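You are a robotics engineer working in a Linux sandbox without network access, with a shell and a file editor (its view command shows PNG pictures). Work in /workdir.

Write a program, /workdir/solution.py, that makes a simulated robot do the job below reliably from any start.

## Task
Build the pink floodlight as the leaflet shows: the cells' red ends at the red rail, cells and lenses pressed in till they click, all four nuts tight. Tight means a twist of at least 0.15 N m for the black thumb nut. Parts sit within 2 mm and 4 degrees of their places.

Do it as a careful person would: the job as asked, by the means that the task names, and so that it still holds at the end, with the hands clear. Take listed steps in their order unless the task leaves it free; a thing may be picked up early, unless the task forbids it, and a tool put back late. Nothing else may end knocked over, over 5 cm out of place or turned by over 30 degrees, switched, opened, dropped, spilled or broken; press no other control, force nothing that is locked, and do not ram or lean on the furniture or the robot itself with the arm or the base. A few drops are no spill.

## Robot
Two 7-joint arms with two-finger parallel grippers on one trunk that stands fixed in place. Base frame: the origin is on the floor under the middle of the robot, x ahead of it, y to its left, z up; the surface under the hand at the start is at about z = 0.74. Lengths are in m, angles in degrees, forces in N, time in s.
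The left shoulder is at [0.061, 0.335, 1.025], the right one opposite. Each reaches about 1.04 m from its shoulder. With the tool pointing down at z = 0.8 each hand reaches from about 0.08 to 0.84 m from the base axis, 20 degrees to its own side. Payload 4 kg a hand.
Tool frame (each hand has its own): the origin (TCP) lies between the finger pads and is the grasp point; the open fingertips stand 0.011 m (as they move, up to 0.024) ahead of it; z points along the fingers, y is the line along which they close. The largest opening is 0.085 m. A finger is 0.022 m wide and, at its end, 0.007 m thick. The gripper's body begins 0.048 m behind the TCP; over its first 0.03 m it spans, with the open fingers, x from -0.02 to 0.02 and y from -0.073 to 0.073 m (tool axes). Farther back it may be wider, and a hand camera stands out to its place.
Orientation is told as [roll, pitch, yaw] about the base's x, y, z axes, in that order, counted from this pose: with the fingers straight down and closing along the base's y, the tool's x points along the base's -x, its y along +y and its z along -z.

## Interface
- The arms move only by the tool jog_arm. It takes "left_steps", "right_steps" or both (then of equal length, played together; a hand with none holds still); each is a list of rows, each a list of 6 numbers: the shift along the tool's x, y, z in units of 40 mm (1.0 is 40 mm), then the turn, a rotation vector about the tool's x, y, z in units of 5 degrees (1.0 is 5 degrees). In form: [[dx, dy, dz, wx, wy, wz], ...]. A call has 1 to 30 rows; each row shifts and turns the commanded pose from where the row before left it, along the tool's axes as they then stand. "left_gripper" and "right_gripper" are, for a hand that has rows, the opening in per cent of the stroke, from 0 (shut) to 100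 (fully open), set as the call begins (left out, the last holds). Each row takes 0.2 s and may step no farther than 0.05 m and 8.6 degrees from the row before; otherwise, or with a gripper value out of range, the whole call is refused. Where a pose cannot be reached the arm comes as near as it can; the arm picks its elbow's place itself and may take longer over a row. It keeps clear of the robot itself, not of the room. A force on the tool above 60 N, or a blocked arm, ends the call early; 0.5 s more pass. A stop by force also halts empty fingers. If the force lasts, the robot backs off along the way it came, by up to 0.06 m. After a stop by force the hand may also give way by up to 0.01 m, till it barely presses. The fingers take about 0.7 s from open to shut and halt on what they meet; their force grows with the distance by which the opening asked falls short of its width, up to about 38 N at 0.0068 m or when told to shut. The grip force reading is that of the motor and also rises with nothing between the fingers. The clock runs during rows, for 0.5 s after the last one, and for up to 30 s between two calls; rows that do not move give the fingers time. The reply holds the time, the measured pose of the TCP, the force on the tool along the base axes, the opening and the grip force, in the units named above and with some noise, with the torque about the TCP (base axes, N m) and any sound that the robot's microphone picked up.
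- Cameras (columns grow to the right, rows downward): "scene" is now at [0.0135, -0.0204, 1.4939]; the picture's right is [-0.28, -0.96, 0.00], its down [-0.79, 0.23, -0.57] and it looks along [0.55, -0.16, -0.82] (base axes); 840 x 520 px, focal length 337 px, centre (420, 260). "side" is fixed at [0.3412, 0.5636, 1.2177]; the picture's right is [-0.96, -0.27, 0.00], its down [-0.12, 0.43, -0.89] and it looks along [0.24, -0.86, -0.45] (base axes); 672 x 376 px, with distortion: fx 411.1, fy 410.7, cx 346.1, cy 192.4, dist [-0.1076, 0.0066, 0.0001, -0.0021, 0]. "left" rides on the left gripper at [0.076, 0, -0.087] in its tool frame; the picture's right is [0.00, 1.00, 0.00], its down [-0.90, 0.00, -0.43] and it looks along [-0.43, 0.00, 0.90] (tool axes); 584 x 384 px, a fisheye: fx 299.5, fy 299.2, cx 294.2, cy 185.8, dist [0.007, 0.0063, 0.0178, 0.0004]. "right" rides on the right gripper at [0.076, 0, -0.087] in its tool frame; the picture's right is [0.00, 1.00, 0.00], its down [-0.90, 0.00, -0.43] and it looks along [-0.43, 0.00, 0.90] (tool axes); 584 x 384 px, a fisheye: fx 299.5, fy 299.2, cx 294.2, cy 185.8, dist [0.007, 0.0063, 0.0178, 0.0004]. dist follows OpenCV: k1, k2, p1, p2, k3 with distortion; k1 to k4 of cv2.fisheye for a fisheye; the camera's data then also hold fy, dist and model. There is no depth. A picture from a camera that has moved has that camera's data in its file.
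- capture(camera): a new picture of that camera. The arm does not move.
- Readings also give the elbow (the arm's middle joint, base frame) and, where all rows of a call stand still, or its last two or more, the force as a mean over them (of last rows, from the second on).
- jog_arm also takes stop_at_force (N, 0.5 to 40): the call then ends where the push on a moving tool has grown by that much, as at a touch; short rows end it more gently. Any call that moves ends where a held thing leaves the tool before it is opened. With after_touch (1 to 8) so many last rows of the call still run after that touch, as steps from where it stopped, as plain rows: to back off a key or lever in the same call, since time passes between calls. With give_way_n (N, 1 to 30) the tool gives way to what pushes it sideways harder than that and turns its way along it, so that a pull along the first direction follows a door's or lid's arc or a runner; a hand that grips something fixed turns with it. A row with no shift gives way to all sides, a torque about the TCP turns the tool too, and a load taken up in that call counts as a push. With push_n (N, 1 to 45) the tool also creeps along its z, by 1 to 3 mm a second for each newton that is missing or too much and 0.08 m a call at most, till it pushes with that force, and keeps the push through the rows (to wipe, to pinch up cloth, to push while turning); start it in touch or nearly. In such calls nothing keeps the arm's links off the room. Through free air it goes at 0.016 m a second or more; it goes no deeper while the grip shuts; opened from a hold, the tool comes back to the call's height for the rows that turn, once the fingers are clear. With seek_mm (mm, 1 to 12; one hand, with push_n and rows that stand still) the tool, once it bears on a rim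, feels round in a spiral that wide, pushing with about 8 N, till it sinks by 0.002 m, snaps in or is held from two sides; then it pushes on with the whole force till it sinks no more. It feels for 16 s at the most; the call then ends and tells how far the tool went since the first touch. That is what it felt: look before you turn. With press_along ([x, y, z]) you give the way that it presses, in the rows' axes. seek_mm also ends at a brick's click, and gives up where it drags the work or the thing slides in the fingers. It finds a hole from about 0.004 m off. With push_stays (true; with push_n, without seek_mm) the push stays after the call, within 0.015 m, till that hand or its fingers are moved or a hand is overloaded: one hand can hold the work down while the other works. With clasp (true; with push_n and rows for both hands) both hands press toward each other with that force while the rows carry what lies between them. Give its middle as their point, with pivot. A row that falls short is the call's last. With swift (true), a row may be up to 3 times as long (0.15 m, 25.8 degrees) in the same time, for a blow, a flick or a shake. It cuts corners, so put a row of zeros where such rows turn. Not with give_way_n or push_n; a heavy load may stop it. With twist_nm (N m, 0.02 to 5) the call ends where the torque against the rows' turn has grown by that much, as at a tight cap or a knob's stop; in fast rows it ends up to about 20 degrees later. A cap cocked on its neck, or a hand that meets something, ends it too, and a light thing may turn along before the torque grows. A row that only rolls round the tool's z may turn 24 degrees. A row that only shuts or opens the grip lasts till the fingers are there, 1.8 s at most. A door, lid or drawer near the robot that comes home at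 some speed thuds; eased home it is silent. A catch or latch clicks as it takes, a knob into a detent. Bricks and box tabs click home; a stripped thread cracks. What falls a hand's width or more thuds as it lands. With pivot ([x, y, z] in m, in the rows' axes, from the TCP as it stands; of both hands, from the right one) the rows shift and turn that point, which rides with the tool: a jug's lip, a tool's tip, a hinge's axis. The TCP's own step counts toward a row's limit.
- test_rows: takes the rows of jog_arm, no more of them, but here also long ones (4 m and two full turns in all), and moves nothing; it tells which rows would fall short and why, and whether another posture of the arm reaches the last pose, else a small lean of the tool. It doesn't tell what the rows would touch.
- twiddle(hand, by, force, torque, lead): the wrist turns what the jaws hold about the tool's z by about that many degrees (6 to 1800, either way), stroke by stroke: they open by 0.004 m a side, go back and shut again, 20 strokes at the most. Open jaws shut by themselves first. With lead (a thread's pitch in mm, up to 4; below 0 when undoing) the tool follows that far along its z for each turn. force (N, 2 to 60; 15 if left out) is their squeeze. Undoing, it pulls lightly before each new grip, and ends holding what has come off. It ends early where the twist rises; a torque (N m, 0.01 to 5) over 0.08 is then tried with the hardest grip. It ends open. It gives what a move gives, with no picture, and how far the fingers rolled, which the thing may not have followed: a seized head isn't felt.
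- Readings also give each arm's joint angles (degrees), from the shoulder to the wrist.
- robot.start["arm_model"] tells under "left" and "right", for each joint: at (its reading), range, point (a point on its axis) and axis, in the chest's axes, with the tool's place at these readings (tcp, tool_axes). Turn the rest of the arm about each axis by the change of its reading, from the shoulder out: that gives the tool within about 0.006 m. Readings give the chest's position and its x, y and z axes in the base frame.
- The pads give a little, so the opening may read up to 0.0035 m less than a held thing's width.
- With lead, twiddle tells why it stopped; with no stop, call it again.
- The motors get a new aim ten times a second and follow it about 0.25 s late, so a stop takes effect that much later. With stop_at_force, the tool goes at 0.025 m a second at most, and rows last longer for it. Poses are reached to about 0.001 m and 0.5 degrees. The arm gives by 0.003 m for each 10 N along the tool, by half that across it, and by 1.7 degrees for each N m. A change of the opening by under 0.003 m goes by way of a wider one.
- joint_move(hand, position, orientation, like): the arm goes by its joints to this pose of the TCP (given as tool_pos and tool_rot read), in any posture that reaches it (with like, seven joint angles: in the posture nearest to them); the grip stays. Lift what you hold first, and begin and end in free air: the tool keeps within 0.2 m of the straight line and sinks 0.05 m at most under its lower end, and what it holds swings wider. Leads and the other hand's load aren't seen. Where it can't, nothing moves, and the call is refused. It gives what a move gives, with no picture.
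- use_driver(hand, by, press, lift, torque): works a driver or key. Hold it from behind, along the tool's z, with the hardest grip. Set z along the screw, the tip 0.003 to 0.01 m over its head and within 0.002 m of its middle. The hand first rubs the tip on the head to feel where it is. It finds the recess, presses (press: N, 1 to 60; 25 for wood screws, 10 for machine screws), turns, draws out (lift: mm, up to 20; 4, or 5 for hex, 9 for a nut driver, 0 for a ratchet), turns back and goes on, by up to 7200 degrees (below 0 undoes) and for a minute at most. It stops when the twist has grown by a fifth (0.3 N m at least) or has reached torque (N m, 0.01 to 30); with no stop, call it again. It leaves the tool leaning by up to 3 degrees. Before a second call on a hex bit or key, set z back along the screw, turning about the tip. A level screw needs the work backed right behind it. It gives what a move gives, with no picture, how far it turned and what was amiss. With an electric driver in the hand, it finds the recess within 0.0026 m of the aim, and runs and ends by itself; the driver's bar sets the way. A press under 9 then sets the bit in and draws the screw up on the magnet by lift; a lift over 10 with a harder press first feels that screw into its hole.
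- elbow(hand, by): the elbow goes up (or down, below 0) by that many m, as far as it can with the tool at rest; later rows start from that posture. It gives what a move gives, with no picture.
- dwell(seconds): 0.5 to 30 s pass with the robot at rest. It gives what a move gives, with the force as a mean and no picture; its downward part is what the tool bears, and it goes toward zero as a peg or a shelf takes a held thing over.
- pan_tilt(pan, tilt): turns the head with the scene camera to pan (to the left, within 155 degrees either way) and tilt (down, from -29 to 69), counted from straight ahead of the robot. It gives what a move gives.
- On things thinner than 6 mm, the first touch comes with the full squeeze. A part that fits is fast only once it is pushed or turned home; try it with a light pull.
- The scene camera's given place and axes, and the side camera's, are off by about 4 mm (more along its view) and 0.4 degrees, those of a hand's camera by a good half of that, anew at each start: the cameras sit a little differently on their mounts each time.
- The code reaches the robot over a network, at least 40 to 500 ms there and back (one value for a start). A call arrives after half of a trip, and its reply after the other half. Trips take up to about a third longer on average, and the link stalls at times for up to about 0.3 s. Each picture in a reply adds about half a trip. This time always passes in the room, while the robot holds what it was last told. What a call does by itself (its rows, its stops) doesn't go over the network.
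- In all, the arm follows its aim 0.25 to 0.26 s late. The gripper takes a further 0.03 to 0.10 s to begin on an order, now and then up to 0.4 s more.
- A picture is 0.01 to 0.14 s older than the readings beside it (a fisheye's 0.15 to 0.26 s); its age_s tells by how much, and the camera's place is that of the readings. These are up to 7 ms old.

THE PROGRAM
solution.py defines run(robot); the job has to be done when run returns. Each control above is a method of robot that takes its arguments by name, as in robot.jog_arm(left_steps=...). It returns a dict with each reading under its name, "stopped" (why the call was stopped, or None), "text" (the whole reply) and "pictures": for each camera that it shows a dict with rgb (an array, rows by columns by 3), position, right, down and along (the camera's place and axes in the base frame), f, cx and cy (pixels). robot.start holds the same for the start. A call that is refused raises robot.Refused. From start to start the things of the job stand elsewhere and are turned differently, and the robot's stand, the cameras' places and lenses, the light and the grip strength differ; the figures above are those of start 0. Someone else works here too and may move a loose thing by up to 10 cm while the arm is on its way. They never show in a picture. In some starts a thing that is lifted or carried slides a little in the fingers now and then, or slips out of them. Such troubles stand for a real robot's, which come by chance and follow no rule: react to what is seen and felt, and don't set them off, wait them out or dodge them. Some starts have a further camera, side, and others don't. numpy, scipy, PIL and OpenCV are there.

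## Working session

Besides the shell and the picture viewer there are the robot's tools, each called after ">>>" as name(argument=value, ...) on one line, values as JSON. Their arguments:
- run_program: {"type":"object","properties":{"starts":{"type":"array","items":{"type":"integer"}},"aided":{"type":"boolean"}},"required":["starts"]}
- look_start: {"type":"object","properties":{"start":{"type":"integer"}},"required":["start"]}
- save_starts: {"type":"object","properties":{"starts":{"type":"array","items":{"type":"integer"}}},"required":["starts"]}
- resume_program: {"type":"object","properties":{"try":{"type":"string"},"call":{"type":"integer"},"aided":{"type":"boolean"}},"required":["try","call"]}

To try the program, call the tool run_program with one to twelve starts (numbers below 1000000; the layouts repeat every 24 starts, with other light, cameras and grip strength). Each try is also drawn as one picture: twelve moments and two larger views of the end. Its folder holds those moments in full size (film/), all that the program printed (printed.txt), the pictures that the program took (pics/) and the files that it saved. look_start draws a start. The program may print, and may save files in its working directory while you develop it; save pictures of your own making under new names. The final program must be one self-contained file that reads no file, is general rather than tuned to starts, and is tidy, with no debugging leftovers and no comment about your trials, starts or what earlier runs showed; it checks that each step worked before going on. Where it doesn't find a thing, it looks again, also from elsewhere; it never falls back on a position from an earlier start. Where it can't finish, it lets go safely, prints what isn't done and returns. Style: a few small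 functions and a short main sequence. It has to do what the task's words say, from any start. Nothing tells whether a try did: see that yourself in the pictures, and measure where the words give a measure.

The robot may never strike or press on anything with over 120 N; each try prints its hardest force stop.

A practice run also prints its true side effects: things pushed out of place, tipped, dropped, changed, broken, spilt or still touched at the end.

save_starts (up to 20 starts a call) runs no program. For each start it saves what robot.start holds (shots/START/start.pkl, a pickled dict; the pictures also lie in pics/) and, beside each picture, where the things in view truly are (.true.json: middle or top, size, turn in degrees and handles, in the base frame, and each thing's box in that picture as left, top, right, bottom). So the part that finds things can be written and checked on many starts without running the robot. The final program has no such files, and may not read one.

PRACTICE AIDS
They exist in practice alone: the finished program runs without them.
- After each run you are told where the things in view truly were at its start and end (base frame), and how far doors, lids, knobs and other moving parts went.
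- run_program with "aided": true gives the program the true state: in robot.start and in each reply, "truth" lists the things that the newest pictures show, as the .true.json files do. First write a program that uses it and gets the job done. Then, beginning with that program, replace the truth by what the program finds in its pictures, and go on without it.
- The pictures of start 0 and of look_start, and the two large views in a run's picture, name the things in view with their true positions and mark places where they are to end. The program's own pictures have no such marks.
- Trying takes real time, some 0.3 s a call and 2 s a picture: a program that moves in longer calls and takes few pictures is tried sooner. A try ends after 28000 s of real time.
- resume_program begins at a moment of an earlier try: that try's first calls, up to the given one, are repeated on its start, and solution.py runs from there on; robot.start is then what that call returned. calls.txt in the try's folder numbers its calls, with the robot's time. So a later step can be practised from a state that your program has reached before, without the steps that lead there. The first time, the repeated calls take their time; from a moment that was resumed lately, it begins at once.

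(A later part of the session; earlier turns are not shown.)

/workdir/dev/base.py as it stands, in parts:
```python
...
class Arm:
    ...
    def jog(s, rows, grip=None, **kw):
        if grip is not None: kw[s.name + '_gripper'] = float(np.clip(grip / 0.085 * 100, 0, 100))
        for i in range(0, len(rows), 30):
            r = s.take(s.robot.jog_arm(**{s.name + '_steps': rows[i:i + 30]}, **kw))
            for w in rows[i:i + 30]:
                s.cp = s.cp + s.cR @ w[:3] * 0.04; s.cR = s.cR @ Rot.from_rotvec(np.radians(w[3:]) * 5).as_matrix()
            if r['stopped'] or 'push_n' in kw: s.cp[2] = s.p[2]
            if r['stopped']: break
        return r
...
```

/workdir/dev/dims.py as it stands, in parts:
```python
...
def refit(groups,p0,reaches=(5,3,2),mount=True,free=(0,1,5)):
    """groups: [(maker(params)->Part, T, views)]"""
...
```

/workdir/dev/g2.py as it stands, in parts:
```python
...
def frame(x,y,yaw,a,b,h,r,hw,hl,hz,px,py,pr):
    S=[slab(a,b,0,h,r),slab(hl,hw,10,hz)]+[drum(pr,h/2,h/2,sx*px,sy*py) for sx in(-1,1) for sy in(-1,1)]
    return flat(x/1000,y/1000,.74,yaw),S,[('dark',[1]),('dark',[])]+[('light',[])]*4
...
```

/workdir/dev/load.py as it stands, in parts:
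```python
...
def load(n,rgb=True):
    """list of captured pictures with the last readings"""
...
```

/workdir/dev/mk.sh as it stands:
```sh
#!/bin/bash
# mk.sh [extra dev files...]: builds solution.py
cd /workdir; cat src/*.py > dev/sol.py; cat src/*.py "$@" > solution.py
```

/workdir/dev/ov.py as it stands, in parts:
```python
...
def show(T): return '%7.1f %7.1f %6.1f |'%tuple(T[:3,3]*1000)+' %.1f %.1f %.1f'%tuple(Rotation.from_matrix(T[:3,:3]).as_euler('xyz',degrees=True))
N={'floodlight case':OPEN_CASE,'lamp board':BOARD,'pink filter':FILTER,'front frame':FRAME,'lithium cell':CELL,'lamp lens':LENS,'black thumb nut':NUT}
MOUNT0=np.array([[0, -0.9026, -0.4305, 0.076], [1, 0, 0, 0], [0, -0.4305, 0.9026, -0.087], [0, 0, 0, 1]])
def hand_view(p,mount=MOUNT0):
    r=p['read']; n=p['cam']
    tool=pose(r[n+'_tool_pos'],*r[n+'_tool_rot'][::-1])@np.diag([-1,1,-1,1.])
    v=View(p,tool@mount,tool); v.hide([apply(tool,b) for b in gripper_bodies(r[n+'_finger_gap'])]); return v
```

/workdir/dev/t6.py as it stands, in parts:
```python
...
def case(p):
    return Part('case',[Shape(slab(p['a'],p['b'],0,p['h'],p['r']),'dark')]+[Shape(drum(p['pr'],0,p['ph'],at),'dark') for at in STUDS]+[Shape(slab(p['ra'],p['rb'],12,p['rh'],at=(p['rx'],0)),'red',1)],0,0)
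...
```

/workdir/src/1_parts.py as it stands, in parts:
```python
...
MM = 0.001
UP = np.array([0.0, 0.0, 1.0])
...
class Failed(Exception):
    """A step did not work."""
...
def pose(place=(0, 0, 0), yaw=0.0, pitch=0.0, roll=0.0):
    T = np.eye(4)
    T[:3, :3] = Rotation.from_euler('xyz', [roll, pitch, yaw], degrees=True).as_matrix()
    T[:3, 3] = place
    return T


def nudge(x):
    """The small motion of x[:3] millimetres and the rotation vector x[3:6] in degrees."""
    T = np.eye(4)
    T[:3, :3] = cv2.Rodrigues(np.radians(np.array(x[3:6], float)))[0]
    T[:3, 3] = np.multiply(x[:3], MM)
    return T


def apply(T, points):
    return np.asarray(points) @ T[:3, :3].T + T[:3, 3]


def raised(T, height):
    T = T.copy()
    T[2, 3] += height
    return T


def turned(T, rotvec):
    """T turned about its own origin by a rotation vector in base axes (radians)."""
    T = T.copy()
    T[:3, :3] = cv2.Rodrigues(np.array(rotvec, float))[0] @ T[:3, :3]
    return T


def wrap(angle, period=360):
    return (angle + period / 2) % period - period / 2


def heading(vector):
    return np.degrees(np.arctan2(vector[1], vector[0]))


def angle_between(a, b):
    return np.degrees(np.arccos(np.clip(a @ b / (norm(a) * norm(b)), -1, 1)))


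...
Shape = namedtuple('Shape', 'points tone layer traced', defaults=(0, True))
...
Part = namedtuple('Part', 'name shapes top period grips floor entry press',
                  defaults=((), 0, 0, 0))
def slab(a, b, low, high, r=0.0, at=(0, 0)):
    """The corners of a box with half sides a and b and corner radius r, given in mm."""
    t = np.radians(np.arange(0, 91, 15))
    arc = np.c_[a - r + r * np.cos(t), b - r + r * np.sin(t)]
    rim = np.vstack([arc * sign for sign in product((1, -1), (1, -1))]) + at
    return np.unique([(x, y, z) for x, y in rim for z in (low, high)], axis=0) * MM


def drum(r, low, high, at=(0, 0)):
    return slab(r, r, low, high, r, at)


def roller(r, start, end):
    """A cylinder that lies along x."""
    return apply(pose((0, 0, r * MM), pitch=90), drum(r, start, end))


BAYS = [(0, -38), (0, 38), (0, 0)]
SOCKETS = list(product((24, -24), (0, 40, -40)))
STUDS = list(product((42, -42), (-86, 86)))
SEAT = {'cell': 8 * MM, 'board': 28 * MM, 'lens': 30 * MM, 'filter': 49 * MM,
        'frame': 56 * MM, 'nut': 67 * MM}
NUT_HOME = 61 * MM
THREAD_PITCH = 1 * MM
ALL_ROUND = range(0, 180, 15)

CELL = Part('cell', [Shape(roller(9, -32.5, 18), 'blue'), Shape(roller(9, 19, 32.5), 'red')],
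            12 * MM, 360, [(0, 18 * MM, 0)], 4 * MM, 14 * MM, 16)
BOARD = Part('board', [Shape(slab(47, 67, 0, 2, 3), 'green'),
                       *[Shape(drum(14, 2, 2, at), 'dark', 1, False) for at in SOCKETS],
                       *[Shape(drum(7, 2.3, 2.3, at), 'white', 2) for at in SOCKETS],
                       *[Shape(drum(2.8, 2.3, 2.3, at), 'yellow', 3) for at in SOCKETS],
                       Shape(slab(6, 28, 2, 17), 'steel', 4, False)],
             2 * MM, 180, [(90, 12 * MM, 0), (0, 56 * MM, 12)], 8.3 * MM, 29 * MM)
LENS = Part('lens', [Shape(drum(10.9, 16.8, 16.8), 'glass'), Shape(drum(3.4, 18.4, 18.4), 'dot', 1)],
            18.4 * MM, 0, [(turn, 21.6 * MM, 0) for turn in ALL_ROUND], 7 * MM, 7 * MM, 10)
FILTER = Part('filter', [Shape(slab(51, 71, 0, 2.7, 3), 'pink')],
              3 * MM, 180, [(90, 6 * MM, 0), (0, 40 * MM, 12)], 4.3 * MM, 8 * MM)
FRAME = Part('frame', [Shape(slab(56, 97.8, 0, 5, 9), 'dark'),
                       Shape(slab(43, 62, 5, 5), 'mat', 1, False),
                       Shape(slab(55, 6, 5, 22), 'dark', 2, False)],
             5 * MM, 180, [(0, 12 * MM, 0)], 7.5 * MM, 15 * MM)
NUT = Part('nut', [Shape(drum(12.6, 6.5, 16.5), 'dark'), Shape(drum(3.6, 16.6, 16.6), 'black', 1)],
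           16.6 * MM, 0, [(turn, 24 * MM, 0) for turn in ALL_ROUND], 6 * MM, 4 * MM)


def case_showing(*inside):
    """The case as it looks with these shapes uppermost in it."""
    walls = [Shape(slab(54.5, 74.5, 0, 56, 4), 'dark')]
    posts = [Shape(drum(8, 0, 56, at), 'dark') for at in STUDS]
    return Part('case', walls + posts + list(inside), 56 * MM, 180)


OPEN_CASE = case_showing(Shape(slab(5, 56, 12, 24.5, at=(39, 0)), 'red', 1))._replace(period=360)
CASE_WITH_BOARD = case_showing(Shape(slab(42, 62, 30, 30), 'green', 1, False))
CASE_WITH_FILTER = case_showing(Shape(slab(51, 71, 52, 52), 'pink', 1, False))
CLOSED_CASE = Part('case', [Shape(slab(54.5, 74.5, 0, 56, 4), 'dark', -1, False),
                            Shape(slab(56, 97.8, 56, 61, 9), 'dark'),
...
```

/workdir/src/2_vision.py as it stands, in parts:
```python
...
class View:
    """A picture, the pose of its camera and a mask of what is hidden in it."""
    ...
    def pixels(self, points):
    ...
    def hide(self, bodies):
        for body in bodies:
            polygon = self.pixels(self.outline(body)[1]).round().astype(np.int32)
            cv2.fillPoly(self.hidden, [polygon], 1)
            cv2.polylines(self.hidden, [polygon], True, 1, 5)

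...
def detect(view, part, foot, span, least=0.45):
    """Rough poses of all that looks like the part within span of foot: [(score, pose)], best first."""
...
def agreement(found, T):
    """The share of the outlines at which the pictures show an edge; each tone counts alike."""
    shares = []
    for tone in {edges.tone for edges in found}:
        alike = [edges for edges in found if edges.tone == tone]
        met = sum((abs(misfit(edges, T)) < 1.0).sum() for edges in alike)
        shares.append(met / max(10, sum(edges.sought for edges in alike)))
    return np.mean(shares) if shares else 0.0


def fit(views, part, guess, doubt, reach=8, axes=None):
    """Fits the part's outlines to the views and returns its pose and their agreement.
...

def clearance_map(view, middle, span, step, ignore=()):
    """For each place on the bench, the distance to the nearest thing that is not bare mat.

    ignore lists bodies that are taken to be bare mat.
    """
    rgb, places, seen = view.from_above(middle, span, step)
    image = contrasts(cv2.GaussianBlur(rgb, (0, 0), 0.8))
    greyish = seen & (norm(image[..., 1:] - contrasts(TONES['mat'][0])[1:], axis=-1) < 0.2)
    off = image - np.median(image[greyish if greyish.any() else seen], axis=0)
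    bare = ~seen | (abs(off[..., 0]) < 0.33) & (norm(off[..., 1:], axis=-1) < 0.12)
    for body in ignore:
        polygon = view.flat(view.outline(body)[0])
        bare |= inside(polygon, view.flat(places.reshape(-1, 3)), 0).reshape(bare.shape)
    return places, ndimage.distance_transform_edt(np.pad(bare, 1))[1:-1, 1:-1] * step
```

View /workdir/v/a.png

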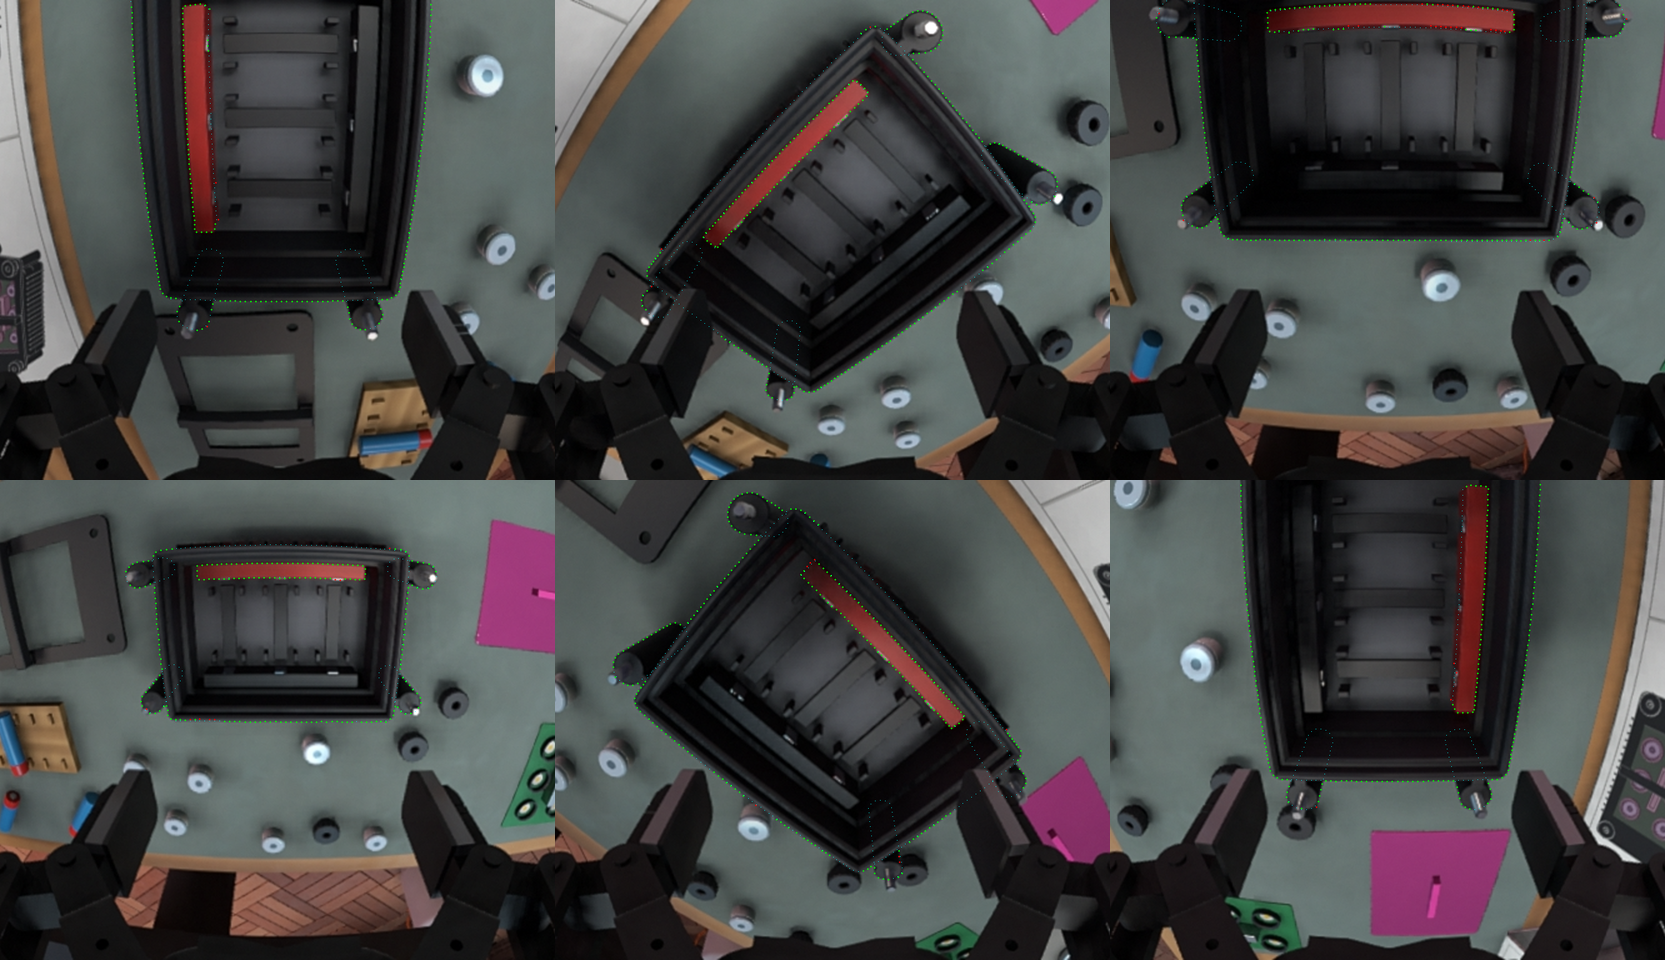

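```bash
cd /workdir
python - <<'EOF'
s=open('/workdir/src/1_parts.py').read()
a=s.index("BAYS = ")
s=s[:a]+'''BAYS = [(0, -38), (0, 38), (0, 0)]
SOCKETS = list(product((24, -24), (0, 40, -40)))
STUDS = list(product((42, -42), (-86, 86)))
MIDDLE = [(0, 0)]
SEAT = {'cell': 8, 'board': 28, 'lens': 30, 'filter': 49, 'frame': 56, 'nut': 67}
THREAD_PITCH, THREAD_LENGTH = 1 * MM, 6 * MM


def lamp(at):
    return [Shape(drum(14, 2, 2, at), 'dark', 1, False), Shape(drum(7, 2.3, 2.3, at), 'white', 2),
            Shape(drum(2.8, 2.3, 2.3, at), 'yellow', 3)]


RIB = Shape(slab(6, 28, 2, 17), 'steel', 4, False)
CELL = Part('cell', [Shape(roller(9, -32.5, 18), 'blue'), Shape(roller(9, 19, 32.5), 'red')],
            12 * MM, 360, [(0, 18 * MM, 0)], 3 * MM, 18 * MM, 16)
BOARD = Part('board', [Shape(slab(47, 67, 0, 2, 3), 'green'), RIB, *sum(map(lamp, SOCKETS), [])],
             2 * MM, 180, [(90, 12 * MM, 0), (0, 56 * MM, 2)], 8.3 * MM, 29 * MM)
LENS = Part('lens', [Shape(drum(10.9, 16.8, 16.8), 'glass'), Shape(drum(3.4, 18.4, 18.4), 'dot', 1)],
            18.4 * MM, 0, [(0, 21.6 * MM, 0)], 7 * MM, 7 * MM, 10)
FILTER = Part('filter', [Shape(slab(51, 71, 0, 2.7, 3), 'pink')],
              3 * MM, 180, [(90, 6 * MM, 0), (0, 40 * MM, 2)], 4.3 * MM, 8 * MM)
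FRAME = Part('frame', [Shape(slab(56, 97.8, 0, 5, 9), 'dark'),
                       Shape(slab(43, 62, 5, 5), 'mat', 1, False),
                       Shape(slab(55, 6, 5, 22), 'dark', 2, False)],
             5 * MM, 180, [(0, 12 * MM, 0)], 7.5 * MM, 15 * MM)
NUT = Part('nut', [Shape(drum(12.6, 6.5, 16.5), 'dark'), Shape(drum(3.6, 16.6, 16.6), 'black', 1)],
           16.6 * MM, 0, [(0, 24 * MM, 0)], 4 * MM, 4 * MM)


def seat_of(part, at=(0, 0)):
    """The pose of a part at its place, in the case's frame."""
    return pose(np.multiply((*at, SEAT[part.name]), MM))


def seated(part, at, layer, shapes=None, **changes):
    """The shapes of a part at its place in the case, raised by so many layers."""
    return [shape._replace(points=apply(seat_of(part, at), shape.points),
                           layer=shape.layer + layer, **changes) for shape in shapes or part.shapes]


def assembly(fitted):
    """The case as it looks with the parts in it; fitted tells the filled places by part name."""
    body = [slab(56, 76, 0, 55.6, 5.6)] + [drum(7.9, 0, 56, at) for at in STUDS]
    walls = [Shape(points, 'dark') for points in body]
    backdrop = [Shape(points, 'dark', 0, False) for points in body]
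    if fitted['frame']:
        window = Shape(slab(43, 62, 61, 61), 'pink', 3)
        shapes = backdrop + seated(FRAME, (0, 0), 1) + [window]
        shapes += sum((seated(NUT, at, 4, traced=False) for at in fitted['nut']), [])
    elif fitted['filter']:
        shapes = walls + seated(FILTER, (0, 0), 1, traced=False)
    elif fitted['board']:
        lamps = sum((lamp(at) for at in SOCKETS if at not in fitted['lens']), [])
        shapes = (backdrop if lamps else walls) + [Shape(slab(42, 62, 30, 30), 'green', 1, False)]
        shapes += seated(BOARD, (0, 0), 1, [RIB] + lamps)
        shapes += sum((seated(LENS, at, 6, traced=bool(lamps)) for at in fitted['lens']), [])
    else:
        shapes = walls + [Shape(slab(4.5, 55.5, 12, 25.6, at=(38.8, 0)), 'red', 1),
                          Shape(slab(2, 70, 0, 49, at=(50, 0)), 'dark', 2, False)]
        shapes += sum((seated(CELL, at, 1, traced=False) for at in fitted['cell']), [])
    fins = Shape(slab(4, 68, 4, 50, at=(60, 0)), 'dark', 1, False)
    return Part('case', shapes + [fins], 56 * MM, 360)


def tip_length(gap):
    """How far the fingertips stand ahead of the TCP at this opening."""
    return np.interp(gap, [0.02, 0.04, 0.06, 0.085], [0.0242, 0.0225, 0.0186, 0.011])


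def gripper_bodies(gap):
    """The fingers, their links and the palm as convex bodies in the tool frame."""
    g, tip = gap / 2 / MM, tip_length(gap) / MM
    pad = slab(11, 3.5, tip - 38, tip - 1, at=(0, g + 4))
    back = np.vstack([slab(7, 2, tip - 8, tip - 8, at=(0, g + 8)),
                      slab(7, 5, tip - 40, tip - 20, at=(0, g + 11))])
    links = np.vstack([slab(17, 12, tip - 52, tip - 43, at=(0, g + 21)),
                       slab(19, 26, -70, -70, at=(0, 40))])
    side = [pad, back, links]
    return side + [body * (1, -1, 1) for body in side] + [slab(36, 45, -80, -68)]
'''
open('/workdir/src/1_parts.py','w').write(s)
EOF
cat > src/3_arm.py <<'EOF'
# ---------------------------------------------------------------- the arms

FINGERS_DOWN = np.diag([-1.0, 1, -1, 1])
MOUNT = np.array([[0, -0.9026, -0.4305, 0.076], [1, 0, 0, 0],
                  [0, -0.4305, 0.9026, -0.087], [0, 0, 0, 1]])
HAND_LENGTH, ARM_LENGTH = 0.3095, 0.726     # TCP to wrist; wrist to shoulder at the most
WRIST_RANGE = 158                           # roll either way from its middle
WIDE = 0.085
STILL = [[0.0] * 6]


def decompose(T):
    """A tool pose as its tilt from upright (a rotation vector) and its yaw."""
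    axis = np.cross(-UP, T[:3, 2])
    tilt = axis / (norm(axis) + 1e-12) * np.radians(angle_between(-UP, T[:3, 2]))
    return tilt, heading(-turned(T, -tilt)[:3, 0])


def jog(rows, gap=None, **options):
    """Plays rows ({arm: rows}) together, with the fingers set to gap; tells if it was stopped."""
    count = max(map(len, rows.values()))
    for first in range(0, count, 30):
        for arm, own in rows.items():
            options[arm.name + '_steps'] = (own + STILL * (count - len(own)))[first:first + 30]
            if gap is not None:
                options[arm.name + '_gripper'] = float(min(100, 100 * gap / WIDE))
        reply = arm.robot.jog_arm(**options)
        for arm in rows:
            arm.read(reply)
        if reply['stopped']:
            return True
    return False


class Arm:
    def __init__(self, robot, name):
        self.robot, self.name = robot, name
        self.side = 1 if name == 'left' else -1
        self.shoulder = np.array([0.0615, self.side * 0.3352, 1.025])
        self.mount = MOUNT
        self.read(robot.start)

    def read(self, reply):
        roll, pitch, yaw = reply[self.name + '_tool_rot']
        self.tool = pose(reply[self.name + '_tool_pos'], yaw, pitch, roll) @ FINGERS_DOWN
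        self.gap = reply[self.name + '_finger_gap']
        self.twist = reply[self.name + '_moment'][2]

    def span(self, T):
        """From the shoulder to the wrist, with the tool at T."""
        return T[:3, 3] - HAND_LENGTH * T[:3, 2] - self.shoulder

    def roll(self, T):
        """The wrist's turn from the middle of its range, with the tool at T."""
        return wrap(decompose(T)[1] - heading(self.span(T)) - 180)

    def strain(self, T):
        """How awkward the pose is for this arm; infinite where it cannot get there."""
        length, roll = norm(self.span(T)), abs(self.roll(T))
        if length > ARM_LENGTH or roll > WRIST_RANGE:
            return np.inf
        return max(0, (length - 0.70) / 0.02) ** 2 + (roll / 140) ** 4 + roll / 900

    def facing(self, place, distance=0.0, roll=0.0, lean=0.0):
        """The pose in which the tool points at a place, leaning back as far as the reach asks."""
        bearing = heading(place - self.shoulder)
        hand = pose(yaw=180 + roll) @ FINGERS_DOWN @ pose(pitch=lean) @ pose((0, 0, -distance))
        for back in range(0, 50, 5):
            T = pose(place, bearing, -back) @ hand
            if norm(self.span(T)) < ARM_LENGTH:
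                return T
        raise Failed(f'the {self.name} hand cannot reach there')

    def rows(self, *goals, step=0.045):
        """Rows through the goals that turn the wrist the way round that it can go."""
        T, rows = self.tool, []
        for goal in goals:
            first, last = [np.r_[P[:3, 3], decompose(P)[0], heading(self.span(P)) + 180 + self.roll(P)]
                           for P in (T, goal)]
            way = last - first
            count = int(max(norm(way[:3]) / step, (np.degrees(norm(way[3:6])) + abs(way[6])) / 8.4)) + 1
            for at in np.linspace(first, last, count + 1)[1:]:
                ahead = turned(pose(at[:3], at[6]) @ FINGERS_DOWN, at[3:6])
                change, T = inv(T) @ ahead, ahead
                turn = Rotation.from_matrix(change[:3, :3]).as_rotvec(degrees=True)
                rows.append(np.r_[change[:3, 3] / 0.04, turn / 5].tolist())
        return rows

    def move(self, *goals, step=0.045, gap=None, **options):
        return jog({self: self.rows(*goals, step=step) + STILL}, gap, **options)

    def settle(self, goal):
        """Goes to the goal and takes out what error the arm leaves."""
        for _ in range(3):
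            error = inv(goal) @ self.tool
            if norm(error[:3, 3]) < 0.3 * MM and norm(cv2.Rodrigues(error[:3, :3])[0]) < 0.005:
                return
            self.move(goal, step=0.02)

    def grip(self, gap):
        jog({self: STILL}, gap)

    def rise(self, height):
        if self.tool[2, 3] < height - 3 * MM:
            self.move(raised(self.tool, height - self.tool[2, 3]), step=0.025)

    def park(self):
        """Takes the hand out of the head camera's view and out of the other hand's way."""
        place = [0.40, self.side * 0.47, 1.0]
        if norm(self.tool[:3, 3] - place) > 0.01:
            self.read(self.robot.joint_move(hand=self.name, position=place, orientation=[0, 0, 180],
                                            like=[0, 20, 0, 90, 0, 70, 0]))

    def look(self):
        picture = self.robot.capture(camera=self.name)['pictures'][self.name]
        view = View(picture, self.tool @ self.mount, self.tool)
        view.hide([apply(self.tool, body) for body in gripper_bodies(self.gap)])
        return view

    def calibrate(self, place, doubt):
        """Finds how the camera sits on the hand, from several views of the lenses around a place.

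        Returns the height of the bench, which may be off that of the place by doubt (mm).
        """
        lenses, sights = [], []
        for roll, lean in ((-120, 0), (-65, 22), (0, 0), (0, 28), (65, 22), (120, 0)):
            self.move(self.facing(place, 0.125, roll, lean), gap=WIDE)
            view = self.look()
            for T in recognise(view, LENS, place, 0.11):
                top = apply(T, (0, 0, 17.2 * MM))
                if all(norm(top - lens) > 0.015 for lens in lenses):
                    lenses.append(top)
                sights.append((view, norm(top - lenses, axis=1).argmin(), view.pixels(top)))
        if len(sights) < len(lenses) + 4:
            raise Failed(f'the {self.name} camera sees too few lenses to be calibrated')

        def errors(x):
            tops = lenses + np.c_[x[7:].reshape(-1, 2), np.full(len(lenses), x[6])] * MM
            for view, _, _ in sights:
                view.camera = view.tool @ self.mount @ nudge(x)
            misses = [(view.pixels(tops[i]) - pixel) / 0.3 for view, i, pixel in sights]
            return np.concatenate(misses + [x[:7] / (3, 3, 3, 0.4, 0.4, 0.4, doubt)])

        x = least_squares(errors, np.zeros(7 + 2 * len(lenses)), loss='soft_l1').x
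        x = least_squares(errors, x, loss='cauchy', f_scale=2).x
        self.mount = self.mount @ nudge(x)
        return place[2] + x[6] * MM


# ---------------------------------------------------------------- choosing a grip

TRAVEL = 0.122                  # the TCP's height over the bench between places
SLACK = 12 * MM                 # how much wider than a part the fingers open to take it

# The tool's poses at which the part is taken and at which it is left.
Plan = namedtuple('Plan', 'cost arm width take leave')


def alike(T, period):
    """The poses in which a part looks as it does at T."""
    return [T @ pose(yaw=yaw) for yaw in range(0, 360, period or 15)]


def grasps(part):
    """All ways to hold the part: (tool pose in the part's frame, width, cost)."""
    for (turn, width, cost), flip, lean in product(part.grips, (0, 180), range(-24, 31, 3)):
        middle = part.floor + 5 * MM
        back = tip_length(width) + (11 * abs(np.sin(np.radians(lean))) - 5) * MM / np.cos(np.radians(lean))
        G = pose(middle * UP, turn + flip) @ FINGERS_DOWN @ pose(pitch=lean) @ pose((0, 0, -back))
        yield G, width, cost + (lean / 10) ** 2


def hand_points(gap):
    """Points spread over the gripper and its camera, in the tool frame."""
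    bodies = gripper_bodies(gap) + [slab(24, 24, -115, -78, at=(80, 0))]
    pairs = np.vstack([(body[:, None] + body).reshape(-1, 3) / 2 for body in bodies])
    return np.unique(pairs.round(4), axis=0)


def crowding(points, case):
    """A cost that rises as the points come near the case."""
    local = abs(apply(inv(case) @ pose(), points) - (0, 0, 0)) / MM
    boxes = ((local - (56, 76, 61)), (abs(local - (42, 86, 0)) - (9, 9, 70)))
    distance = min(norm(np.maximum(box, 0), axis=1).min() for box in boxes)
    return max(0, 8 - distance) ** 2 / 2


def choose_grip(arms, part, source, goals, bench, hindrance=lambda T, width: 0):
    """The easiest way to bring the part from source to one of the goals, or None."""
    def easiest(arm, poses, extra=lambda T: 0):
        costs = [arm.strain(raised(T, bench + TRAVEL - T[2, 3])) for T in poses]
        costs = [cost + extra(T) if cost < best.cost else np.inf for cost, T in zip(costs, poses)]
        return min(costs), poses[np.argmin(costs)]

    best, sources = Plan(np.inf, *[None] * 4), alike(source, part.period)
    for (G, width, cost), arm in product(sorted(grasps(part), key=lambda grasp: grasp[2]), arms):
        leaving, leave = easiest(arm, [T @ G for T in goals]) if cost < best.cost else (np.inf, None)
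        if cost + leaving < best.cost:
            taking, take = easiest(arm, [T @ G for T in sources], lambda T: hindrance(T, width))
            if cost + leaving + taking < best.cost:
                best = Plan(cost + leaving + taking, arm, width, take, leave)
    return best if best.arm else None


EOF
python - <<'EOF'
s=open('/workdir/src/2_vision.py').read()
s=s.replace('''def clearance_map(''','''LYING = (5, 5, 0.1, 0.1, 0.1, 5)       # doubts for a part flat on the bench
PROPPED = (5, 5, 6, 8, 8, 5)            # and for one that may rest on something


def recognise(view, part, foot, span):
    """The fitted poses of all parts of this kind that the view shows within span of foot."""
    doubt = PROPPED if part is CELL else LYING
    fits = [fit([view], part, rough, doubt) for _, rough in detect(view, part, foot, span)]
    return [T for T, quality in fits if quality > 0.6]


def clearance_map(''')
open('/workdir/src/2_vision.py','w').write(s)
EOF
echo -e "\n" >> src/1_parts.py
dev/mk.sh
cat > dev/t7.py <<'EOF'
from ov import *
import pickle,json,glob,time,types
for s in range(24):
    rb=types.SimpleNamespace(start=pickle.load(open(f'shots/{s}/start.pkl','rb'))); arms=[Arm(rb,'left'),Arm(rb,'right')]
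    th=list({(t['name'],tuple(t['centre'])):t for f in glob.glob(f'shots/{s}/pics/*.true.json') for t in json.load(open(f))['things']}.values())
    P=lambda t:pose([*t['centre'][:2],t['foot_top_z'][0]],t['yaw']+90)
    C=[P(t) for t in th if 'case' in t['name']][0]; out=[];t0=time.time();HP={}
    def hind(T,w):
        if w not in HP: HP[w]=hand_points(w+SLACK)
        return crowding(apply(T,HP[w]),C)
    for n,spots in (('lithium cell',BAYS),('lamp board',MIDDLE),('lamp lens',SOCKETS),('pink filter',MIDDLE),('front frame',MIDDLE),('black thumb nut',STUDS)):
        part=N[n];out.append(part.name[:2])
        for t,at in zip([t for t in th if t['name']==n],spots):
            p=choose_grip(arms,part,P(t),alike(C@seat_of(part,at),180 if part is LENS else part.period),.74,hind)
            out.append('--' if not p else '%s%d%s'%(p.arm.name[0].upper(),round(angle_between(p.leave[:3,2],-UP))*(1 if p.leave[2,0]>=0 else -1),'w'*(p.width>.03)+'!'*int(hind(p.take,p.width)>8)))
    print(s,*out,round(time.time()-t0,1))
EOF
sed -i "s/'floodlight case':OPEN_CASE/'floodlight case':assembly({k:[] for k in SEAT})/" dev/ov.py; python dev/t7.py
```

```text
0 ce R0 R0 R0 bo R0 le R0 R0 R0 R0 R0 R0 fi R0 fr R9 nu R0 R3 R0 0.1
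1 ce L12 R3 R6 bo R0 le R3 R6 R0 R0 R0 R0 fi R0 fr L9 nu R3 L6 R0 0.2
2 ce R15 L-9 L12 bo R6w le R12 L12 R9 R3 L3 R3 fi R6w fr L12 nu R12 L9 R0 0.3
3 ce R0 L-21 R0 bo R0 le R3 R6 R3 R0 R0 R0 fi R3 fr R21 nu R3 R9 R0 0.2
4 ce L15 L9 L12 bo R15w le L15 L12 R15 L9 L6 R9 fi R15w fr L12 nu R15 L12 R3 0.3
5 ce R9 -- R6 bo R6w le R9 R12 R9 R3 R6 R0 fi R9w fr L27 nu R9 R18 R0 0.3
6 ce L21 L-12 R6 bo R3 le R6 R9 R6 R6 R3 R0 fi R3 fr L18 nu R6 R15 R0 0.3
7 ce L12 R3 R6 bo R0 le R3 R6 R0 R0 R0 R12 fi R0 fr L9 nu R3 L6 R0 0.3
8 ce L-21 R-3 R0 bo R0 le R0 R3 R0 R0 R0 R0 fi R0 fr L15 nu R0 R6 R0 0.2
9 ce R9 R3 L9 bo R0 le R3 R6 R0 L3 R0 R0 fi R0 fr L9 nu R0 L9 R0 0.2
10 ce R18 R3 R0 bo R0 le R3 R6 R3 R0 R0 R0 fi R0 fr R18 nu R3 R9 R0 0.2
11 ce L6 L0 L3 bo R6 le L6 L3 R6 L0 L0 R0 fi R6 fr L3 nu R6 L3 R0 0.2
12 ce R3 R6 R3 bo R3 le R6 R9 R6 R0 R3 R0 fi R9w fr R24 nu R9 R12 R0 0.3
13 ce L12 L6 R0 bo R0 le R3 R6 R0 R0 R0 R9 fi R0 fr L9 nu R3 R12 R0 0.4
14 ce L15 L6 L9 bo R12 le R12 L12 R9 R3 L3 R3 fi R9w fr L9 nu R9 L9 R0 0.3
15 ce L-12 R3 R6 bo R0 le R3 R6 R0 R0 R0 R0 fi R0 fr L9 nu R3 L6 R0 0.2
16 ce R3 R0 R0 bo R0 le R0 R3 R0 R0 R0 R0 fi R0 fr L15 nu R0 R6 R0 0.2
17 ce L12 L6 R0 bo R0 le R3 R6 R0 R0 R0 R0 fi R0 fr L9 nu R3 L6 R0 0.2
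18 ce R12 R0 R0 bo R0 le R3 R6 R3 R0 R0 R0 fi R0 fr R21 nu R3 R9 R0 0.2
19 ce L21 R0 R0 bo R0 le R0 R3 R0 R0 R0 R3 fi R0 fr L15 nu R0 R6 R0 0.2
20 ce R21 R6 R6 bo R3 le R6 R9 R6 R3 R3 R0 fi R6 fr L18 nu R6 R15 R0 0.3
21 ce L-12 R3 R9 bo R0 le R3 R6 R0 R0 R0 R0 fi R0 fr L9 nu R3 L6 R0 0.2
22 ce L21 R0 R0 bo R0 le R0 R3 R0 R0 R0 R0 fi R0 fr L15 nu R0 R6 R0 0.2
23 ce L-21 R-3 R0 bo R0 le R0 R3 R0 R0 R0 R15 fi R0 fr L15 nu R0 R6 R0 0.3
```

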